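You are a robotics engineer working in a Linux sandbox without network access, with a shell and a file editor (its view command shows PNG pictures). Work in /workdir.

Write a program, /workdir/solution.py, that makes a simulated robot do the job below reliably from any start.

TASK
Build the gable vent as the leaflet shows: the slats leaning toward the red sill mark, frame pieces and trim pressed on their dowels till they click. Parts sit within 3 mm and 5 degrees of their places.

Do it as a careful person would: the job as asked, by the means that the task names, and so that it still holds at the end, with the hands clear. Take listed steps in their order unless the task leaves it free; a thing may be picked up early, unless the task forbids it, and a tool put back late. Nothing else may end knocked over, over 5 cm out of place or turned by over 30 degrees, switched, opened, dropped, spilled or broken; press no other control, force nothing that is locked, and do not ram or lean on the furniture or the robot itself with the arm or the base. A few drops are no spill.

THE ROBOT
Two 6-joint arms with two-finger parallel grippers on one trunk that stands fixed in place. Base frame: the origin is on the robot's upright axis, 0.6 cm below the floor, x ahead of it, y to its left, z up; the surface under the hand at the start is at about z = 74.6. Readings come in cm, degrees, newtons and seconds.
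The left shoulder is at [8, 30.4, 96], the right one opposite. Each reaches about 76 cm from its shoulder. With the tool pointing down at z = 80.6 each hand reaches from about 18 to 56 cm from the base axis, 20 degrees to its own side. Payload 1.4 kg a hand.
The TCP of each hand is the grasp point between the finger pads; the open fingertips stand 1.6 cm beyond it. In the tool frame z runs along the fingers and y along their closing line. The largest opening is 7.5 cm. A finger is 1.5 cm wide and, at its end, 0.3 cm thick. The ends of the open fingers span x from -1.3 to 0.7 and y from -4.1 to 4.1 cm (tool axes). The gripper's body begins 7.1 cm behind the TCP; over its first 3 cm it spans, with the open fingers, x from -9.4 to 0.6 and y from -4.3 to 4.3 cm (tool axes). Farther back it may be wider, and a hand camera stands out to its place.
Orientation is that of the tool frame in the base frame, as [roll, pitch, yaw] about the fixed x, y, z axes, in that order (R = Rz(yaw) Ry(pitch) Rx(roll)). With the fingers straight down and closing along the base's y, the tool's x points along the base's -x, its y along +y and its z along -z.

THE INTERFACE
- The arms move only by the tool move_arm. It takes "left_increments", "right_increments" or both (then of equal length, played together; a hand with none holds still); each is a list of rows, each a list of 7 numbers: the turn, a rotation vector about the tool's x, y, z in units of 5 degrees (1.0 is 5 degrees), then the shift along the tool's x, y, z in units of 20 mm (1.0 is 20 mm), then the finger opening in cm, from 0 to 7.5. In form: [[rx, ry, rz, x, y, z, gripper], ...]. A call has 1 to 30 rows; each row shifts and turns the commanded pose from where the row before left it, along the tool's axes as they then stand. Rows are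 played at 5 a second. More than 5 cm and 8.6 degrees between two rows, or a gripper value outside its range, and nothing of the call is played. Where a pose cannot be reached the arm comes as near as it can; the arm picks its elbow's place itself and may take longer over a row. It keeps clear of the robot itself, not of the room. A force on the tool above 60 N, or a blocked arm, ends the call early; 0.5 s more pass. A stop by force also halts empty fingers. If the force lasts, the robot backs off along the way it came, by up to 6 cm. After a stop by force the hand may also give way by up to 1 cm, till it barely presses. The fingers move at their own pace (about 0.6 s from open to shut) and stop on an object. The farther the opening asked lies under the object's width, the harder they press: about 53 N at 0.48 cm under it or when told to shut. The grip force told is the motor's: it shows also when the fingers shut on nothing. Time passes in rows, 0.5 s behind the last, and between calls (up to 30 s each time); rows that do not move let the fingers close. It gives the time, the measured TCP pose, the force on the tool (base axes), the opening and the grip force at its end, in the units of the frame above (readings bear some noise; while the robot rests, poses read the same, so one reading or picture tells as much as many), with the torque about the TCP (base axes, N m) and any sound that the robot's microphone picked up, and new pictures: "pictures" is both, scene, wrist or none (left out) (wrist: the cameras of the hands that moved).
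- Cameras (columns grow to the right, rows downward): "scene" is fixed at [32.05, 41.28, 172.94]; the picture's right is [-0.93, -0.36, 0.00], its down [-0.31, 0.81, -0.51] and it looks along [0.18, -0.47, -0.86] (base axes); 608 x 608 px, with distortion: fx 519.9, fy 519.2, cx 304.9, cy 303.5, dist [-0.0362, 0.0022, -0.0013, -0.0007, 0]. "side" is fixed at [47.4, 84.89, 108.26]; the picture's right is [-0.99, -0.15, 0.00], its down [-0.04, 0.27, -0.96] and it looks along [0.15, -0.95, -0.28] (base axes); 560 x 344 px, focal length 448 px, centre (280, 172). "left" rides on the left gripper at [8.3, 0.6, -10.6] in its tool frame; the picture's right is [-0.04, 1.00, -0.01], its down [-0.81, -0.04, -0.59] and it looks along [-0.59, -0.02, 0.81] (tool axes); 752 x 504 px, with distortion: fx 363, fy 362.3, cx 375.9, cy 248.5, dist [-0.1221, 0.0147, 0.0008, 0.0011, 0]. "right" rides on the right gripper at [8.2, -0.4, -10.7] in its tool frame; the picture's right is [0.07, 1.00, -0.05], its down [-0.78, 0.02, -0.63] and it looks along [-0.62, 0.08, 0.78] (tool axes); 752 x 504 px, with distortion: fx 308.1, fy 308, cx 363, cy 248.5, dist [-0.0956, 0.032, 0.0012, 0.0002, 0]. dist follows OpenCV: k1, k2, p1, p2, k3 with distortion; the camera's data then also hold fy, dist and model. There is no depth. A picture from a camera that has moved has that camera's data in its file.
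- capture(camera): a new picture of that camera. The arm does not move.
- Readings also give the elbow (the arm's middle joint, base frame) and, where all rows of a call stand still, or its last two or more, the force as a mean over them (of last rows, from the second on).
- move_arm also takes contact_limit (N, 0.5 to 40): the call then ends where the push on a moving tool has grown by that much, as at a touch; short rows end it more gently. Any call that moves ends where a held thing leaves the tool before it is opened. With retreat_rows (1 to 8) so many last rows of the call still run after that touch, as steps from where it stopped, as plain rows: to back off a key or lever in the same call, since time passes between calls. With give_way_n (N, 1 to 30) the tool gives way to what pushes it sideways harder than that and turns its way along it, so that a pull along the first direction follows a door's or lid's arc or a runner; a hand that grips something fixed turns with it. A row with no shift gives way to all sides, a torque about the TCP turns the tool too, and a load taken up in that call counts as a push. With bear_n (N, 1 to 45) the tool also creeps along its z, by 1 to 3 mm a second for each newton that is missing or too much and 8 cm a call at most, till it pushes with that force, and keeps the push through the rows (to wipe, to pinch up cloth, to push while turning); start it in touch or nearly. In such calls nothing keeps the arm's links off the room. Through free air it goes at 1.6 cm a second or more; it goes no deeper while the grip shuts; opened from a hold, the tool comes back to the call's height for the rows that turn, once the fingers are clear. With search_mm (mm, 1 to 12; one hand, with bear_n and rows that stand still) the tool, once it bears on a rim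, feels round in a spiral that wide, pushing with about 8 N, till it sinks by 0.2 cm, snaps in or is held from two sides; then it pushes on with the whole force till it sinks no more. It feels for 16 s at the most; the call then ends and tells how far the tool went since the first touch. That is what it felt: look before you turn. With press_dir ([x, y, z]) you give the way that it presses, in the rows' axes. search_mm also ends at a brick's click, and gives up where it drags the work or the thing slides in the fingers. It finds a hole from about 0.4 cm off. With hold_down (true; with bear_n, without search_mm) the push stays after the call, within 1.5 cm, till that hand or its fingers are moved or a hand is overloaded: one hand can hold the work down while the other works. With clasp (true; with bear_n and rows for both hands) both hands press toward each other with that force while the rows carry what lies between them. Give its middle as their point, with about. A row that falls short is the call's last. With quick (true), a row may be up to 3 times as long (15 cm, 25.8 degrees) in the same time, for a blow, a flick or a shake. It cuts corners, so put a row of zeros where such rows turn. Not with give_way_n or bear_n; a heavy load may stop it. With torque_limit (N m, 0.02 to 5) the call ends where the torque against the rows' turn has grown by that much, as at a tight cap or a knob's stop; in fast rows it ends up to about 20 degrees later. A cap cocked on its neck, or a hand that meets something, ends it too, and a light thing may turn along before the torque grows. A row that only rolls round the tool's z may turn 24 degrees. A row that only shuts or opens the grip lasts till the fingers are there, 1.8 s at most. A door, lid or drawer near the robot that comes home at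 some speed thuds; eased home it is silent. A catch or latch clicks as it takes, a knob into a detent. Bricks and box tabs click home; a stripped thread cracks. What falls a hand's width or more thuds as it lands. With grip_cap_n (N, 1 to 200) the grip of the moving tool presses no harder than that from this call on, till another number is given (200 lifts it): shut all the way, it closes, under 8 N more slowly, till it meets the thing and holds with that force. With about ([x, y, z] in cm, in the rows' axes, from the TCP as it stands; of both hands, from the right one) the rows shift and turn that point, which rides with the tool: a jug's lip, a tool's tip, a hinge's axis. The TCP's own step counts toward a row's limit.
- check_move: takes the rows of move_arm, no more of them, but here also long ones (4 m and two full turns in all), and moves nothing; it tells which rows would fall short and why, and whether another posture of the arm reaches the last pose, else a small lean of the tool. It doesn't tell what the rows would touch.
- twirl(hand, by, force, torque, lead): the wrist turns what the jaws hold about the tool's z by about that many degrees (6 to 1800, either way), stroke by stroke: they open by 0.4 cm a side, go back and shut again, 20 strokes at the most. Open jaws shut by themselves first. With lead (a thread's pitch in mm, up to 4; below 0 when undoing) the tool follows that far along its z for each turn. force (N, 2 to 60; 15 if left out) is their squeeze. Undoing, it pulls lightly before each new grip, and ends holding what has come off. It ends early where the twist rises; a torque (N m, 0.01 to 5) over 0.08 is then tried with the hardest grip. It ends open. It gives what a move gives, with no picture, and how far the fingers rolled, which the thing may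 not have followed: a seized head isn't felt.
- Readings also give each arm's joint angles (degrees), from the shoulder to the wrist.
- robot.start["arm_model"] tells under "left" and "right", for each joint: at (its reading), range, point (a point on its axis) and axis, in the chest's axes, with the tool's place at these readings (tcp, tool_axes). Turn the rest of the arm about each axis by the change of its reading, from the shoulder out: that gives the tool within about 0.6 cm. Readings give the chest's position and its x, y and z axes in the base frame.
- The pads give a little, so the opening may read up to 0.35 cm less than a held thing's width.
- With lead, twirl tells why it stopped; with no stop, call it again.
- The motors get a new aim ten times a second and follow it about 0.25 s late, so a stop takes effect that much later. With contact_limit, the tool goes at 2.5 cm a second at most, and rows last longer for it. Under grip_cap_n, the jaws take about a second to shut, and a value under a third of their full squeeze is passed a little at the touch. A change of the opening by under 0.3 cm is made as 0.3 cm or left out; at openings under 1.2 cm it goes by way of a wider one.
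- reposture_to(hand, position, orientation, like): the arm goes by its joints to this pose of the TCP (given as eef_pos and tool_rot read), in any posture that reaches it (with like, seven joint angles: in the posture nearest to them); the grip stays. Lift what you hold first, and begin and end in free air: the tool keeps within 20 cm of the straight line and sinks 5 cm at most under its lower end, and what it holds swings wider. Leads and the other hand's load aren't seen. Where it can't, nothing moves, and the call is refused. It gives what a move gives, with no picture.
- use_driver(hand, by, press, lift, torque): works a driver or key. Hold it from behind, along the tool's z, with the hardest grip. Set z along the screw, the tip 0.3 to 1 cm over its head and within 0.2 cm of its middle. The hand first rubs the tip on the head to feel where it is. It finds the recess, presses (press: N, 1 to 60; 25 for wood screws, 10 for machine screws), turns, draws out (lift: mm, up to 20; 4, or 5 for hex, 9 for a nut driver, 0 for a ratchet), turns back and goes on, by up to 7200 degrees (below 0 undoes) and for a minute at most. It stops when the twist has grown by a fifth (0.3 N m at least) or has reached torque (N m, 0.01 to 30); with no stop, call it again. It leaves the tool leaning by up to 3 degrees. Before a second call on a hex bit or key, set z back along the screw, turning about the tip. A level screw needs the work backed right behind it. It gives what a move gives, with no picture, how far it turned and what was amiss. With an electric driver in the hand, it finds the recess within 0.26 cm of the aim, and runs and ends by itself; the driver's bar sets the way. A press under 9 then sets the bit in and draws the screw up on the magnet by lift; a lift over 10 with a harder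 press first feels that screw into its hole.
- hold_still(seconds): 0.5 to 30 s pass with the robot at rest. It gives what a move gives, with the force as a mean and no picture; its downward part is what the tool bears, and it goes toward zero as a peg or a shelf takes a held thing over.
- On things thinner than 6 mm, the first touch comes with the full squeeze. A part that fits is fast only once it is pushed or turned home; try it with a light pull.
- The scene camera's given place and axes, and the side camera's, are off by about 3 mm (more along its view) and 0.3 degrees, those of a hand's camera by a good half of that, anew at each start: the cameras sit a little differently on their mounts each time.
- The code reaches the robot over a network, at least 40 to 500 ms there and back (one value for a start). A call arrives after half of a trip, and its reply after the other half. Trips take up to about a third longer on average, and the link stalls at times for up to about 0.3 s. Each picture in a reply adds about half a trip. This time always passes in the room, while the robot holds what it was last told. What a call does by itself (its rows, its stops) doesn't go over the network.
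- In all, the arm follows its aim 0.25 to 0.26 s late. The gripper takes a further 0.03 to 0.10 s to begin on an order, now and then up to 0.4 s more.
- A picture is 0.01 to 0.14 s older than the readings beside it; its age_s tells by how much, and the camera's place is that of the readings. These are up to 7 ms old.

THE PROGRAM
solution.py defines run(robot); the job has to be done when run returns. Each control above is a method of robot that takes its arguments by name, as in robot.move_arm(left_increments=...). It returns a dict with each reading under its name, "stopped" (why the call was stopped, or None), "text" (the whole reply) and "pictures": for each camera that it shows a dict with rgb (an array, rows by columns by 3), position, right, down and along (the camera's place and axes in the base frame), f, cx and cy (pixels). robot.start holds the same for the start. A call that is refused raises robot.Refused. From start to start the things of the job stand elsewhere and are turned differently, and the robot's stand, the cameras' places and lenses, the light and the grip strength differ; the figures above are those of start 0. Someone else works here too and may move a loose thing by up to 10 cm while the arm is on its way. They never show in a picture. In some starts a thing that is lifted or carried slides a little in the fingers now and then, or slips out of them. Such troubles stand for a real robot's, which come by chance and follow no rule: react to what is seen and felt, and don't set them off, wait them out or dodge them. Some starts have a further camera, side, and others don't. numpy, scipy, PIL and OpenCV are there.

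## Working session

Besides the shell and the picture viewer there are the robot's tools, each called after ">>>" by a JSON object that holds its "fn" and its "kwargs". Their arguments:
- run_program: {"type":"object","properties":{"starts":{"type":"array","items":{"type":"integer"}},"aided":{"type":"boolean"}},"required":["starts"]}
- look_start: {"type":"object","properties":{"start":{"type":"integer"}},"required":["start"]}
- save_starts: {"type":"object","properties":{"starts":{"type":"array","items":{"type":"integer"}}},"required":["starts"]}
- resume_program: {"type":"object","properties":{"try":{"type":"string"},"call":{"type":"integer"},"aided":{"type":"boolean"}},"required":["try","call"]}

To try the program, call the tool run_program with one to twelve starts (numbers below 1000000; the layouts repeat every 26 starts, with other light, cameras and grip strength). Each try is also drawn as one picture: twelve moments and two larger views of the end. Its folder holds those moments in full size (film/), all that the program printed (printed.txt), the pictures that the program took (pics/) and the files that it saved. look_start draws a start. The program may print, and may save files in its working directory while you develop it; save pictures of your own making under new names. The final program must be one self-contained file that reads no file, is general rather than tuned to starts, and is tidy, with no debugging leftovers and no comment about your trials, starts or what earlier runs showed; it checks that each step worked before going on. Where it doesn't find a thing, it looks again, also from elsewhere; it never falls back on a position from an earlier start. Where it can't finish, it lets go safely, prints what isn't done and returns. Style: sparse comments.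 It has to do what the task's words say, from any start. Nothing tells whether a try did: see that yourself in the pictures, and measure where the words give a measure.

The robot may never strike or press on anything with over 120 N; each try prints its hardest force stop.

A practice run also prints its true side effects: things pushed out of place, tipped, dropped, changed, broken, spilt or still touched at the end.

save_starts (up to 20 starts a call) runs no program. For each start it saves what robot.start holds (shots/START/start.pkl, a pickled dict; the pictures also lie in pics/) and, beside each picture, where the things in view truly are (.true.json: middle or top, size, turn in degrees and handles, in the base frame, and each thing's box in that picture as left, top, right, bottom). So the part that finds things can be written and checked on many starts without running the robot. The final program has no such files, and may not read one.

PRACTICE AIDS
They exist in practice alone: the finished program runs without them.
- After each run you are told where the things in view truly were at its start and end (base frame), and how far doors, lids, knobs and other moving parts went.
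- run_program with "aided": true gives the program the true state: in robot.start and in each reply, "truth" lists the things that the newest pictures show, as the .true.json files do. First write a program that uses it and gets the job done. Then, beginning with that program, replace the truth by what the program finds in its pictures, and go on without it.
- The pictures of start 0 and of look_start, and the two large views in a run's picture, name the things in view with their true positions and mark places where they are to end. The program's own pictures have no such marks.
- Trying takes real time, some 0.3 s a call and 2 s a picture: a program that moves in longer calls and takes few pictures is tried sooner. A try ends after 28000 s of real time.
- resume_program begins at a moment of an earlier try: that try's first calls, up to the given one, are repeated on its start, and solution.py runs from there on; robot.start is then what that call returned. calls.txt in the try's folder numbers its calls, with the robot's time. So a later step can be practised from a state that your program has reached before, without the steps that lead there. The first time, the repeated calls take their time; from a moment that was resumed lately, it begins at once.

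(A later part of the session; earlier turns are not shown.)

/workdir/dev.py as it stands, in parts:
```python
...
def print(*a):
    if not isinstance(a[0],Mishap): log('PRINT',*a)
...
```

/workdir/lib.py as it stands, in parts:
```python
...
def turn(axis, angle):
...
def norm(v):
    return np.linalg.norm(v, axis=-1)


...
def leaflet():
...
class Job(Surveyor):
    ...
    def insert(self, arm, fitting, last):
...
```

>>> {"fn": "run_program", "kwargs": {"starts": [730,780,781,782,783,784,785,786,787,788]}}

```text
start 730: the program ran to its end; ended at 1310 s after 830 calls; force stops 0; side effects: none; picture: runs/070_start730/film.png
truly, at the start (base frame, cm): screened back frame middle [50.3, 6.9, 76.0], turned -6.0 degrees; cedar slat middle [34.6, -23.8, 78.2], turned 98.0 degrees; cedar slat middle [38.1, -23.3, 78.2], turned 98.0 degrees; cedar slat middle [41.6, -22.8, 78.2], turned -82.0 degrees; cedar slat middle [45.1, -22.4, 78.2], turned 98.0 degrees; cedar slat middle [48.5, -21.9, 78.2], turned 98.0 degrees; left jamb middle [31.7, 32.6, 76.9], turned -158.0 degrees; right jamb middle [37.2, 26.8, 78.6], turned 97.0 degrees; frame rail middle [51.9, -21.6, 78.6], turned 94.0 degrees; frame rail middle [56.6, -19.5, 78.6], turned 98.0 degrees; long trim middle [40.2, 45.8, 76.5], turned 88.0 degrees; long trim middle [38.2, 39.6, 76.5], turned 91.0 degrees; short trim middle [38.7, -39.3, 76.5], turned 38.0 degrees; short trim middle [68.4, -32.5, 76.1], turned -177.0 degrees; slat board middle [47.9, -26.5, 77.2], turned -82.0 degrees; jamb board middle [38.8, 36.3, 77.2], turned -89.0 degrees
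truly, at the end (base frame, cm): screened back frame middle [40.5, 5.2, 76.0], turned -6.0 degrees; cedar slat middle [41.3, 13.2, 78.3], turned -6.0 degrees; cedar slat middle [40.8, 9.2, 78.3], turned 174.0 degrees; cedar slat middle [40.5, 5.2, 78.3], turned -6.0 degrees; cedar slat middle [40.1, 1.3, 78.3], turned -6.0 degrees; cedar slat middle [39.7, -2.7, 78.3], turned -6.0 degrees; left jamb middle [32.5, 6.1, 78.9], turned -6.0 degrees; right jamb middle [48.4, 4.4, 78.9], turned -6.0 degrees; frame rail middle [41.7, 16.7, 78.9], turned 174.0 degrees; frame rail middle [39.2, -6.3, 78.9], turned 174.0 degrees; long trim middle [48.6, 4.4, 81.4], turned 174.0 degrees; long trim middle [32.3, 6.1, 81.4], turned -6.0 degrees; short trim middle [41.7, 16.7, 81.4], turned -6.0 degrees; short trim middle [39.2, -6.3, 81.4], turned 174.0 degrees; jamb board middle [38.8, 36.3, 77.2], turned -89.0 degrees; slat board middle [47.8, -26.5, 77.2], turned -82.0 degrees
the slat isn't where it should be
the slat isn't where it should be
The vent is built.

start 780: the program ran to its end; ended at 1599 s after 799 calls; force stops 0; side effects: none; picture: runs/070_start780/film.png
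truly, at the start (base frame, cm): screened back frame middle [58.8, -15.2, 75.6], turned -94.0 degrees; cedar slat middle [32.6, -37.8, 77.9], turned 98.0 degrees; cedar slat middle [36.8, -36.8, 77.9], turned 90.0 degrees; cedar slat middle [40.3, -36.8, 77.9], turned 90.0 degrees; cedar slat middle [43.9, -36.8, 77.9], turned 90.0 degrees; cedar slat middle [47.4, -36.8, 77.9], turned 90.0 degrees; left jamb middle [47.8, 17.9, 78.2], turned 84.0 degrees; right jamb middle [51.5, 8.0, 78.2], turned -102.0 degrees; frame rail middle [51.9, -36.8, 78.2], turned -99.0 degrees; frame rail middle [58.8, -35.8, 78.2], turned 82.0 degrees; long trim middle [55.6, 30.6, 76.1], turned -91.0 degrees; long trim middle [49.3, 24.3, 76.1], turned 82.0 degrees; short trim middle [34.7, -50.7, 76.1], turned 12.0 degrees; short trim middle [61.3, -52.7, 76.1], turned 104.0 degrees; jamb board middle [48.6, 20.4, 76.9], turned -97.0 degrees; slat board middle [46.1, -41.3, 76.9], turned -90.0 degrees
truly, at the end (base frame, cm): screened back frame middle [42.7, -9.4, 75.6], turned -95.0 degrees; cedar slat middle [50.7, -10.0, 77.9], turned -95.0 degrees; cedar slat middle [46.7, -9.7, 77.9], turned -95.0 degrees; cedar slat middle [42.7, -9.4, 77.9], turned -95.0 degrees; cedar slat middle [38.7, -9.1, 77.9], turned -95.0 degrees; cedar slat middle [34.7, -8.9, 77.9], turned 85.0 degrees; left jamb middle [43.4, -1.4, 78.5], turned -95.0 degrees; right jamb middle [42.1, -17.4, 78.5], turned -94.0 degrees; frame rail middle [54.3, -10.4, 78.5], turned 85.0 degrees; frame rail middle [31.1, -8.5, 78.5], turned 86.0 degrees; long trim middle [42.0, -17.7, 81.1], turned -95.0 degrees; long trim middle [43.4, -1.2, 81.1], turned 85.0 degrees; short trim middle [54.3, -10.4, 81.1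], turned -95.0 degrees; short trim middle [31.1, -8.5, 81.1], turned -94.0 degrees; slat board middle [46.1, -41.3, 76.9], turned -90.0 degrees
the fingers didn't get round the left jamb
The vent is built.

start 781: the program ran to its end; ended at 1460 s after 883 calls; force stops 0; side effects: none; picture: runs/070_start781/film.png
truly, at the start (base frame, cm): screened back frame middle [56.8, 0.7, 75.0], turned -88.0 degrees; cedar slat middle [38.3, -25.8, 77.4], turned 82.0 degrees; cedar slat middle [41.7, -27.2, 77.4], turned 82.0 degrees; cedar slat middle [45.3, -27.7, 77.4], turned 82.0 degrees; cedar slat middle [48.9, -28.3, 77.4], turned 82.0 degrees; cedar slat middle [51.2, -28.5, 77.4], turned 82.0 degrees; left jamb middle [43.3, 27.5, 77.7], turned 96.0 degrees; right jamb middle [41.7, 19.3, 77.7], turned 107.0 degrees; frame rail middle [57.5, -30.7, 77.7], turned 93.0 degrees; frame rail middle [67.0, -26.5, 75.8], turned 37.0 degrees; long trim middle [48.8, 42.8, 75.6], turned -74.0 degrees; long trim middle [45.0, 34.5, 75.6], turned 99.0 degrees; short trim middle [40.4, -42.6, 75.6], turned -157.0 degrees; short trim middle [67.8, -38.3, 75.2], turned 73.0 degrees; slat board middle [50.5, -33.2, 76.3], turned -98.0 degrees; jamb board middle [46.6, 32.3, 76.3], turned -73.0 degrees
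truly, at the end (base frame, cm): screened back frame middle [40.1, -1.6, 75.0], turned -6.0 degrees; cedar slat middle [41.1, 6.6, 77.4], turned -6.0 degrees; cedar slat middle [40.6, 2.5, 77.4], turned -6.0 degrees; cedar slat middle [40.0, -1.6, 77.4], turned 174.0 degrees; cedar slat middle [39.7, -5.7, 77.4], turned 174.0 degrees; cedar slat middle [39.2, -9.8, 77.4], turned 174.0 degrees; left jamb middle [31.9, -0.7, 78.0], turned -6.0 degrees; right jamb middle [48.3, -2.5, 78.0], turned -6.0 degrees; frame rail middle [41.4, 10.3, 78.0], turned 174.0 degrees; frame rail middle [38.8, -13.5, 78.0], turned 174.0 degrees; long trim middle [48.6, -2.6, 80.7], turned 174.0 degrees; long trim middle [31.6, -0.7, 80.7], turned -6.0 degrees; short trim middle [41.4, 10.3, 80.7], turned 174.0 degrees; short trim middle [38.8, -13.5, 80.7], turned 174.0 degrees; jamb board middle [46.6, 32.3, 76.3], turned -73.0 degrees; slat board middle [48.8, -32.6, 76.3], turned -100.0 degrees
no grasp on a short trim
no grasp on a short trim
no grasp on a short trim
no grasp on a short trim
The vent is built.

start 782: the program ran to its end; ended at 1340 s after 803 calls; force stops 0; side effects: none; picture: runs/070_start782/film.png
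truly, at the start (base frame, cm): screened back frame middle [50.3, 6.9, 76.0], turned -6.0 degrees; cedar slat middle [34.6, -23.8, 78.2], turned 98.0 degrees; cedar slat middle [38.1, -23.3, 78.2], turned 98.0 degrees; cedar slat middle [41.6, -22.8, 78.2], turned -81.0 degrees; cedar slat middle [45.1, -22.4, 78.2], turned 98.0 degrees; cedar slat middle [48.5, -21.9, 78.2], turned 98.0 degrees; left jamb middle [31.7, 32.6, 76.9], turned -158.0 degrees; right jamb middle [37.2, 26.8, 78.6], turned 97.0 degrees; frame rail middle [51.9, -21.6, 78.6], turned 94.0 degrees; frame rail middle [56.6, -19.5, 78.6], turned 98.0 degrees; long trim middle [40.2, 45.8, 76.5], turned 88.0 degrees; long trim middle [38.2, 39.6, 76.5], turned 91.0 degrees; short trim middle [38.7, -39.3, 76.5], turned 38.0 degrees; short trim middle [68.4, -32.5, 76.1], turned -177.0 degrees; slat board middle [47.9, -26.5, 77.2], turned -82.0 degrees; jamb board middle [38.8, 36.3, 77.2], turned -89.0 degrees
truly, at the end (base frame, cm): screened back frame middle [40.4, 7.0, 76.0], turned -4.0 degrees; cedar slat middle [41.0, 15.0, 78.3], turned -4.0 degrees; cedar slat middle [40.8, 11.0, 78.3], turned -4.0 degrees; cedar slat middle [40.4, 7.1, 78.3], turned 176.0 degrees; cedar slat middle [40.1, 3.1, 78.3], turned 176.0 degrees; cedar slat middle [39.9, -0.9, 78.3], turned 176.0 degrees; left jamb middle [32.5, 7.6, 78.9], turned -4.0 degrees; right jamb middle [48.4, 6.5, 78.9], turned -4.0 degrees; frame rail middle [41.2, 18.6, 78.9], turned 176.0 degrees; frame rail middle [39.6, -4.5, 78.9], turned 176.0 degrees; long trim middle [48.6, 6.5, 81.4], turned 176.0 degrees; long trim middle [32.2, 7.6, 81.4], turned -4.0 degrees; short trim middle [41.2, 18.6, 81.4], turned 176.0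 degrees; short trim middle [39.6, -4.5, 81.4], turned 176.0 degrees; jamb board middle [38.8, 36.3, 77.2], turned -89.0 degrees; slat board middle [47.9, -26.5, 77.2], turned -82.0 degrees
the left jamb slipped out of the fingers
The vent is built.

start 783: the program ran to its end; ended at 1487 s after 835 calls; force stops 0; side effects: none; picture: runs/070_start783/film.png
truly, at the start (base frame, cm): screened back frame middle [52.3, -11.6, 75.1], turned -169.0 degrees; cedar slat middle [32.8, -38.2, 77.3], turned 96.0 degrees; cedar slat middle [36.3, -37.8, 77.3], turned 96.0 degrees; cedar slat middle [39.8, -37.4, 77.3], turned 96.0 degrees; cedar slat middle [43.3, -37.1, 77.3], turned 96.0 degrees; cedar slat middle [46.8, -36.7, 77.3], turned 96.0 degrees; left jamb middle [29.5, 11.0, 75.9], turned -96.0 degrees; right jamb middle [48.2, 13.9, 75.9], turned -110.0 degrees; frame rail middle [50.6, -37.2, 77.6], turned 103.0 degrees; frame rail middle [54.8, -37.6, 77.6], turned -75.0 degrees; long trim middle [50.8, 32.5, 75.6], turned 82.0 degrees; long trim middle [46.4, 25.3, 75.6], turned 81.0 degrees; short trim middle [36.3, -53.5, 75.6], turned 113.0 degrees; short trim middle [54.0, -50.3, 75.6], turned -173.0 degrees; slat board middle [45.9, -41.3, 76.3], turned -84.0 degrees; jamb board middle [45.7, 23.3, 76.3], turned -95.0 degrees
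truly, at the end (base frame, cm): screened back frame middle [42.2, -9.5, 75.1], turned -28.0 degrees; cedar slat middle [45.9, -2.5, 77.3], turned 152.0 degrees; cedar slat middle [44.1, -6.0, 77.3], turned 152.0 degrees; cedar slat middle [42.1, -9.5, 77.3], turned 152.0 degrees; cedar slat middle [40.4, -13.0, 77.3], turned 152.0 degrees; cedar slat middle [38.5, -16.6, 77.3], turned -28.0 degrees; left jamb middle [35.2, -5.8, 77.9], turned -28.0 degrees; right jamb middle [49.2, -13.2, 77.9], turned -28.0 degrees; frame rail middle [36.8, -19.7, 77.9], turned 152.0 degrees; frame rail middle [47.6, 0.7, 77.9], turned -27.0 degrees; long trim middle [49.5, -13.3, 80.5], turned -28.0 degrees; long trim middle [34.9, -5.7, 80.5], turned 152.0 degrees; short trim middle [47.6, 0.7, 80.5], turned -28.0 degrees; short trim middle [36.8, -19.7, 80.5], turned 153.0 degrees; slat board middle [45.8, -41.3, 76.3], turned -84.0 degrees
The vent is built.

start 784: the program ran to its end; ended at 1777 s after 961 calls; force stops 0; side effects: none; picture: runs/070_start784/film.png
truly, at the start (base frame, cm): screened back frame middle [64.6, -2.6, 76.1], turned 172.0 degrees; cedar slat middle [34.1, -28.3, 78.4], turned 90.0 degrees; cedar slat middle [37.7, -28.3, 78.4], turned 90.0 degrees; cedar slat middle [41.4, -28.3, 78.4], turned 90.0 degrees; cedar slat middle [43.5, -30.5, 78.4], turned 91.0 degrees; cedar slat middle [48.6, -28.2, 78.4], turned 90.0 degrees; left jamb middle [52.4, 25.3, 78.7], turned 91.0 degrees; right jamb middle [52.8, 18.5, 78.7], turned 81.0 degrees; frame rail middle [33.2, -44.8, 76.8], turned 67.0 degrees; frame rail middle [65.3, -25.0, 76.5], turned 1.0 degrees; long trim middle [60.5, 42.5, 76.4], turned 60.0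 degrees; long trim middle [54.8, 31.3, 76.6], turned 90.0 degrees; short trim middle [44.7, -44.4, 76.6], turned 177.0 degrees; short trim middle [65.9, -41.1, 76.3], turned -12.0 degrees; slat board middle [47.3, -32.8, 77.4], turned -90.0 degrees; jamb board middle [55.0, 27.8, 77.4], turned -95.0 degrees
truly, at the end (base frame, cm): screened back frame middle [42.3, -2.6, 76.1], turned 179.0 degrees; cedar slat middle [42.2, -6.7, 78.4], turned -1.0 degrees; cedar slat middle [42.4, -2.6, 78.4], turned 179.0 degrees; cedar slat middle [42.3, 5.6, 78.4], turned 179.0 degrees; cedar slat middle [42.3, 1.5, 78.4], turned 179.0 degrees; cedar slat middle [42.2, -10.8, 78.4], turned -1.0 degrees; left jamb middle [50.5, -2.7, 79.0], turned 179.0 degrees; right jamb middle [34.1, -2.5, 79.0], turned 179.0 degrees; frame rail middle [42.1, -14.5, 79.0], turned 180.0 degrees; frame rail middle [42.4, 9.3, 79.0], turned 0.0 degrees; long trim middle [33.8, -2.5, 81.7], turned -1.0 degrees; long trim middle [50.7, -2.7, 81.7], turned -1.0 degrees; short trim middle [42.1, -14.5, 81.7], turned 180.0 degrees; short trim middle [42.4, 9.3, 81.7], turned 0.0 degrees; slat board middle [47.2, -32.8, 77.4], turned -90.0 degrees
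no way to hand the left jamb over
the long trim isn't where it should be
The vent is built.

start 785: the program ran to its end; ended at 1294 s after 746 calls; force stops 0; side effects: none; picture: runs/070_start785/film.png
truly, at the start (base frame, cm): screened back frame middle [59.4, -7.3, 75.7], turned -79.0 degrees; cedar slat middle [37.6, -29.0, 78.1], turned 73.0 degrees; cedar slat middle [41.1, -30.0, 78.1], turned 73.0 degrees; cedar slat middle [44.6, -31.1, 78.1], turned 73.0 degrees; cedar slat middle [48.1, -32.1, 78.1], turned 73.0 degrees; cedar slat middle [51.6, -33.2, 78.1], turned 73.0 degrees; left jamb middle [50.6, 13.8, 78.4], turned 88.0 degrees; right jamb middle [47.6, 21.2, 78.4], turned -103.0 degrees; frame rail middle [55.0, -33.0, 78.4], turned 73.0 degrees; frame rail middle [65.4, -26.2, 76.2], turned -146.0 degrees; long trim middle [51.9, 34.9, 76.3], turned 75.0 degrees; long trim middle [50.4, 28.8, 76.3], turned 80.0 degrees; short trim middle [43.2, -47.8, 76.3], turned 148.0 degrees; short trim middle [56.2, -49.3, 76.3], turned -49.0 degrees; jamb board middle [50.3, 25.3, 77.0], turned -100.0 degrees; slat board middle [49.0, -37.2, 77.0], turned -107.0 degrees
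truly, at the end (base frame, cm): screened back frame middle [44.2, -7.4, 75.7], turned -99.0 degrees; cedar slat middle [52.4, -8.6, 78.1], turned 81.0 degrees; cedar slat middle [48.3, -8.0, 78.1], turned 81.0 degrees; cedar slat middle [44.2, -7.5, 78.1], turned 81.0 degrees; cedar slat middle [40.1, -6.7, 78.1], turned 81.0 degrees; cedar slat middle [36.0, -6.3, 78.1], turned -99.0 degrees; left jamb middle [45.4, 0.8, 78.7], turned -99.0 degrees; right jamb middle [42.9, -15.6, 78.7], turned -98.0 degrees; frame rail middle [56.1, -9.2, 78.7], turned 81.0 degrees; frame rail middle [32.3, -5.6, 78.7], turned 82.0 degrees; long trim middle [42.9, -15.9, 81.4], turned 82.0 degrees; long trim middle [45.4, 1.1, 81.4], turned 81.0 degrees; short trim middle [56.1, -9.2, 81.4], turned -99.0 degrees; short trim middle [32.3, -5.6, 81.4], turned 82.0 degrees; slat board middle [48.9, -37.2, 77.0], turned -107.0 degrees; jamb board middle [50.3, 25.3, 77.0], turned -100.0 degrees
The vent is built.

start 786: the program ran to its end; ended at 1950 s after 1060 calls; force stops 0; side effects: none; picture: runs/070_start786/film.png
truly, at the start (base frame, cm): screened back frame middle [53.4, 0.6, 75.9], turned 95.0 degrees; cedar slat middle [35.4, -26.5, 78.3], turned 97.0 degrees; cedar slat middle [39.1, -26.0, 78.3], turned 97.0 degrees; cedar slat middle [42.9, -25.5, 78.3], turned 97.0 degrees; cedar slat middle [46.6, -25.1, 78.3], turned 97.0 degrees; cedar slat middle [50.4, -24.6, 78.3], turned 97.0 degrees; left jamb middle [42.7, 18.1, 78.7], turned -93.0 degrees; right jamb middle [43.2, 23.5, 78.7], turned -85.0 degrees; frame rail middle [54.6, -25.4, 78.7], turned -81.0 degrees; frame rail middle [58.2, -23.2, 78.7], turned 104.0 degrees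; long trim middle [42.5, 40.4, 76.5], turned 94.0 degrees; long trim middle [42.3, 32.0, 76.5], turned -87.0 degrees; short trim middle [51.8, -41.5, 76.5], turned -20.0 degrees; short trim middle [66.8, -34.9, 76.4], turned -7.0 degrees; jamb board middle [43.8, 29.7, 77.2], turned -86.0 degrees; slat board middle [49.6, -29.5, 77.2], turned -83.0 degrees
truly, at the end (base frame, cm): screened back frame middle [39.6, -1.7, 75.9], turned 96.0 degrees; cedar slat middle [31.1, -2.6, 78.4], turned 96.0 degrees; cedar slat middle [35.4, -2.2, 78.4], turned 96.0 degrees; cedar slat middle [39.6, -1.7, 78.4], turned 96.0 degrees; cedar slat middle [43.9, -1.3, 78.4], turned 96.0 degrees; cedar slat middle [48.1, -0.9, 78.4], turned 96.0 degrees; left jamb middle [40.6, -10.2, 79.0], turned 96.0 degrees; right jamb middle [38.7, 6.8, 79.0], turned 96.0 degrees; frame rail middle [27.3, -3.0, 79.0], turned -84.0 degrees; frame rail middle [52.0, -0.4, 79.0], turned -84.0 degrees; long trim middle [38.7, 7.1, 81.7], turned 96.0 degrees; long trim middle [40.6, -10.5, 81.7], turned -84.0 degrees; short trim middle [27.3, -3.0, 81.7], turned 96.0 degrees; short trim middle [52.0, -0.4, 81.7], turned 96.0 degrees; jamb board middle [43.8, 29.7, 77.2], turned -86.0 degrees
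out of the right arm's reach
the long trim slipped out of the fingers
The vent is built.

start 787: the program ran to its end; ended at 1221 s after 790 calls; force stops 0; side effects: none; picture: runs/070_start787/film.png
truly, at the start (base frame, cm): screened back frame middle [64.0, -12.7, 74.9], turned 1.0 degrees; cedar slat middle [35.5, -37.9, 77.3], turned 80.0 degrees; cedar slat middle [39.2, -38.5, 77.3], turned 81.0 degrees; cedar slat middle [43.0, -39.0, 77.3], turned 81.0 degrees; cedar slat middle [46.7, -39.6, 77.3], turned 81.0 degrees; cedar slat middle [50.4, -40.2, 77.3], turned 81.0 degrees; left jamb middle [50.6, 15.5, 77.6], turned 87.0 degrees; right jamb middle [53.3, 8.4, 77.6], turned -89.0 degrees; frame rail middle [53.8, -39.2, 77.6], turned 77.0 degrees; frame rail middle [60.8, -40.9, 77.6], turned -87.0 degrees; long trim middle [47.9, 29.6, 75.4], turned -87.0 degrees; long trim middle [52.1, 22.2, 75.4], turned 87.0 degrees; short trim middle [34.5, -52.4, 75.4], turned -176.0 degrees; short trim middle [52.0, -56.4, 75.4], turned 170.0 degrees; slat board middle [48.3, -44.7, 76.2], turned -99.0 degrees; jamb board middle [53.6, 19.6, 76.2], turned -90.0 degrees
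truly, at the end (base frame, cm): screened back frame middle [42.3, -12.1, 74.9], turned -8.0 degrees; cedar slat middle [43.5, -3.6, 77.3], turned 172.0 degrees; cedar slat middle [42.8, -7.8, 77.3], turned 172.0 degrees; cedar slat middle [42.2, -12.1, 77.3], turned -8.0 degrees; cedar slat middle [41.6, -16.3, 77.3], turned 172.0 degrees; cedar slat middle [41.1, -20.5, 77.3], turned -8.0 degrees; left jamb middle [33.8, -10.9, 78.0], turned -8.0 degrees; right jamb middle [50.7, -13.2, 78.0], turned -8.0 degrees; frame rail middle [43.9, 0.2, 78.0], turned 172.0 degrees; frame rail middle [40.6, -24.3, 78.0], turned 172.0 degrees; long trim middle [51.0, -13.3, 80.7], turned 172.0 degrees; long trim middle [33.5, -10.9, 80.7], turned -8.0 degrees; short trim middle [43.9, 0.2, 80.7], turned 172.0 degrees; short trim middle [40.6, -24.3, 80.7], turned 172.0 degrees; slat board middle [48.2, -44.7, 76.2], turned -99.0 degrees
the short trim isn't where it should be
The vent is built.

start 788: the program ran to its end; ended at 1254 s after 749 calls; force stops 0; side effects: none; picture: runs/070_start788/film.png
truly, at the start (base frame, cm): screened back frame middle [58.8, -9.8, 75.8], turned -97.0 degrees; cedar slat middle [28.3, -33.1, 78.2], turned 90.0 degrees; cedar slat middle [32.1, -33.1, 78.2], turned 90.0 degrees; cedar slat middle [35.9, -33.2, 78.2], turned 90.0 degrees; cedar slat middle [39.6, -33.2, 78.2], turned 90.0 degrees; cedar slat middle [43.4, -33.2, 78.2], turned 90.0 degrees; left jamb middle [48.7, 15.3, 78.6], turned -82.0 degrees; right jamb middle [48.4, 23.0, 78.6], turned -85.0 degrees; frame rail middle [59.3, -33.4, 77.7], turned 90.0 degrees; frame rail middle [51.2, -32.6, 76.6], turned 59.0 degrees; long trim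 middle [48.6, 36.0, 76.4], turned 93.0 degrees; long trim middle [48.3, 29.4, 76.4], turned -86.0 degrees; short trim middle [35.2, -51.2, 76.4], turned 29.0 degrees; short trim middle [46.3, -48.3, 76.4], turned -96.0 degrees; slat board middle [42.0, -38.0, 77.2], turned -90.0 degrees; jamb board middle [49.7, 25.3, 77.2], turned -87.0 degrees
truly, at the end (base frame, cm): screened back frame middle [42.4, -8.8, 75.8], turned -98.0 degrees; cedar slat middle [50.9, -9.9, 78.3], turned -98.0 degrees; cedar slat middle [46.7, -9.3, 78.3], turned -98.0 degrees; cedar slat middle [42.4, -8.8, 78.3], turned -98.0 degrees; cedar slat middle [34.0, -7.7, 78.3], turned 82.0 degrees; cedar slat middle [38.2, -8.2, 78.3], turned 82.0 degrees; left jamb middle [43.6, -0.4, 78.9], turned -98.0 degrees; right jamb middle [41.3, -17.3, 78.9], turned -98.0 degrees; frame rail middle [54.7, -10.5, 78.9], turned -98.0 degrees; frame rail middle [30.2, -7.1, 78.9], turned 82.0 degrees; long trim middle [43.6, -0.1, 81.6], turned 82.0 degrees; long trim middle [41.2, -17.5, 81.6], turned -98.0 degrees; short trim middle [54.7, -10.5, 81.6], turned -98.0 degrees; short trim middle [30.2, -7.1, 81.6], turned -98.0 degrees; slat board middle [41.7, -38.0, 77.2], turned -90.0 degrees
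The vent is built.
```

```bash
cd /workdir && md5sum solution.py final_070.txt && cat > meas.py <<'EOF'
import sys,numpy as np
sys.path.insert(0,'/workdir')
from lib import leaflet,turn
K=['slat']*5+['left jamb','right jamb']+['rail']*2+['long trim']*2+['short trim']*2
for line in sys.stdin:
    s,t=line.split(':')
    A=np.array([r.split() for r in t.split(';')],float); L=(A[1:,:3]-A[0,:3])@turn('z',A[0,3])[:3,:3]
    size=np.linalg.norm(A[8,:3]-A[9,:3])/2/11.71
    E=np.array([min((p-q.place*size for q in leaflet() if q.kind==k),key=np.linalg.norm) for p,k in zip(L,K)])*10
    yaw=abs((A[1:,3]-A[0,3]+90)%180-90).max(); jy=abs((A[6:8,3]-A[0,3]+180)%360-180).max()
    print(s,f'size {size:.3f} | dowelled sideways {np.linalg.norm(E[5:,:2],axis=1).max():.1f} mm, frame pieces z {E[5:9,2].min():.1f}..{E[5:9,2].max():.1f}, trims z {E[9:,2].min()+5.1*size:.1f}..{E[9:,2].max()+5.1*size:.1f} | slats sideways {np.linalg.norm(E[:5,:2],axis=1).max():.1f}, z {E[:5,2].min()+5.1*size:.1f}..{E[:5,2].max()+5.1*size:.1f} | yaw {yaw:.0f} jamb yaw {jy:.0f}')
EOF
python3 meas.py <<'EOF'
730:40.5 5.2 76 -6;41.3 13.2 78.3 -6;40.8 9.2 78.3 174;40.5 5.2 78.3 -6;40.1 1.3 78.3 -6;39.7 -2.7 78.3 -6;32.5 6.1 78.9 -6;48.4 4.4 78.9 -6;41.7 16.7 78.9 174;39.2 -6.3 78.9 174;48.6 4.4 81.4 174;32.3 6.1 81.4 -6;41.7 16.7 81.4 -6;39.2 -6.3 81.4 174
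780:42.7 -9.4 75.6 -95;50.7 -10 77.9 -95;46.7 -9.7 77.9 -95;42.7 -9.4 77.9 -95;38.7 -9.1 77.9 -95;34.7 -8.9 77.9 85;43.4 -1.4 78.5 -95;42.1 -17.4 78.5 -94;54.3 -10.4 78.5 85;31.1 -8.5 78.5 86;42 -17.7 81.1 -95;43.4 -1.2 81.1 85;54.3 -10.4 81.1 -95;31.1 -8.5 81.1 -94
781:40.1 -1.6 75 -6;41.1 6.6 77.4 -6;40.6 2.5 77.4 -6;40 -1.6 77.4 174;39.7 -5.7 77.4 174;39.2 -9.8 77.4 174;31.9 -0.7 78 -6;48.3 -2.5 78 -6;41.4 10.3 78 174;38.8 -13.5 78 174;48.6 -2.6 80.7 174;31.6 -0.7 80.7 -6;41.4 10.3 80.7 174;38.8 -13.5 80.7 174
782:40.4 7 76 -4;41 15 78.3 -4;40.8 11 78.3 -4;40.4 7.1 78.3 176;40.1 3.1 78.3 176;39.9 -0.9 78.3 176;32.5 7.6 78.9 -4;48.4 6.5 78.9 -4;41.2 18.6 78.9 176;39.6 -4.5 78.9 176;48.6 6.5 81.4 176;32.2 7.6 81.4 -4;41.2 18.6 81.4 176;39.6 -4.5 81.4 176
783:42.2 -9.5 75.1 -28;45.9 -2.5 77.3 152;44.1 -6 77.3 152;42.1 -9.5 77.3 152;40.4 -13 77.3 152;38.5 -16.6 77.3 -28;35.2 -5.8 77.9 -28;49.2 -13.2 77.9 -28;36.8 -19.7 77.9 152;47.6 0.7 77.9 -27;49.5 -13.3 80.5 -28;34.9 -5.7 80.5 152;47.6 0.7 80.5 -28;36.8 -19.7 80.5 153
784:42.3 -2.6 76.1 179;42.2 -6.7 78.4 -1;42.4 -2.6 78.4 179;42.3 5.6 78.4 179;42.3 1.5 78.4 179;42.2 -10.8 78.4 -1;50.5 -2.7 79 179;34.1 -2.5 79 179;42.1 -14.5 79 180;42.4 9.3 79 0;33.8 -2.5 81.7 -1;50.7 -2.7 81.7 -1;42.1 -14.5 81.7 180;42.4 9.3 81.7 0
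785:44.2 -7.4 75.7 -99;52.4 -8.6 78.1 81;48.3 -8 78.1 81;44.2 -7.5 78.1 81;40.1 -6.7 78.1 81;36 -6.3 78.1 -99;45.4 0.8 78.7 -99;42.9 -15.6 78.7 -98;56.1 -9.2 78.7 81;32.3 -5.6 78.7 82;42.9 -15.9 81.4 82;45.4 1.1 81.4 81;56.1 -9.2 81.4 -99;32.3 -5.6 81.4 82
786:39.6 -1.7 75.9 96;31.1 -2.6 78.4 96;35.4 -2.2 78.4 96;39.6 -1.7 78.4 96;43.9 -1.3 78.4 96;48.1 -0.9 78.4 96;40.6 -10.2 79 96;38.7 6.8 79 96;27.3 -3 79 -84;52 -0.4 79 -84;38.7 7.1 81.7 96;40.6 -10.5 81.7 -84;27.3 -3 81.7 96;52 -0.4 81.7 96
787:42.3 -12.1 74.9 -8;43.5 -3.6 77.3 172;42.8 -7.8 77.3 172;42.2 -12.1 77.3 -8;41.6 -16.3 77.3 172;41.1 -20.5 77.3 -8;33.8 -10.9 78 -8;50.7 -13.2 78 -8;43.9 0.2 78 172;40.6 -24.3 78 172;51 -13.3 80.7 172;33.5 -10.9 80.7 -8;43.9 0.2 80.7 172;40.6 -24.3 80.7 172
788:42.4 -8.8 75.8 -98;50.9 -9.9 78.3 -98;46.7 -9.3 78.3 -98;42.4 -8.8 78.3 -98;34 -7.7 78.3 82;38.2 -8.2 78.3 82;43.6 -0.4 78.9 -98;41.3 -17.3 78.9 -98;54.7 -10.5 78.9 -98;30.2 -7.1 78.9 82;43.6 -0.1 81.6 82;41.2 -17.5 81.6 -98;54.7 -10.5 81.6 -98;30.2 -7.1 81.6 -98
EOF
```

```text
dc11559f03a513fff0666e1e1b499cce  solution.py
dc11559f03a513fff0666e1e1b499cce  final_070.txt
730 size 0.988 | dowelled sideways 1.3 mm, frame pieces z 0.5..0.5, trims z 0.5..0.5 | slats sideways 1.2, z -0.4..-0.4 | yaw 0 jamb yaw 0
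780 size 0.994 | dowelled sideways 1.1 mm, frame pieces z 0.4..0.4, trims z 1.1..1.1 | slats sideways 2.0, z -0.6..-0.6 | yaw 1 jamb yaw 1
781 size 1.022 | dowelled sideways 1.2 mm, frame pieces z 0.6..0.6, trims z 1.6..1.6 | slats sideways 1.4, z -0.2..-0.2 | yaw 0 jamb yaw 0
782 size 0.989 | dowelled sideways 0.9 mm, frame pieces z 0.5..0.5, trims z 0.4..0.4 | slats sideways 1.3, z -0.4..-0.4 | yaw 0 jamb yaw 0
783 size 0.986 | dowelled sideways 0.8 mm, frame pieces z -0.4..-0.4, trims z 0.6..0.6 | slats sideways 1.0, z -1.4..-1.4 | yaw 1 jamb yaw 0
784 size 1.016 | dowelled sideways 1.1 mm, frame pieces z -0.3..-0.3, trims z 0.9..0.9 | slats sideways 1.4, z -1.1..-1.1 | yaw 1 jamb yaw 0
785 size 1.028 | dowelled sideways 1.5 mm, frame pieces z 0.4..0.4, trims z 1.3..1.3 | slats sideways 2.0, z -0.4..-0.4 | yaw 1 jamb yaw 1
786 size 1.060 | dowelled sideways 1.1 mm, frame pieces z 0.5..0.5, trims z 0.5..0.5 | slats sideways 0.9, z -0.1..-0.1 | yaw 0 jamb yaw 0
787 size 1.056 | dowelled sideways 1.3 mm, frame pieces z 0.6..0.6, trims z 0.8..0.8 | slats sideways 1.3, z -1.0..-1.0 | yaw 0 jamb yaw 0
788 size 1.056 | dowelled sideways 1.3 mm, frame pieces z 0.6..0.6, trims z 0.8..0.8 | slats sideways 1.3, z -0.0..-0.0 | yaw 0 jamb yaw 0
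```

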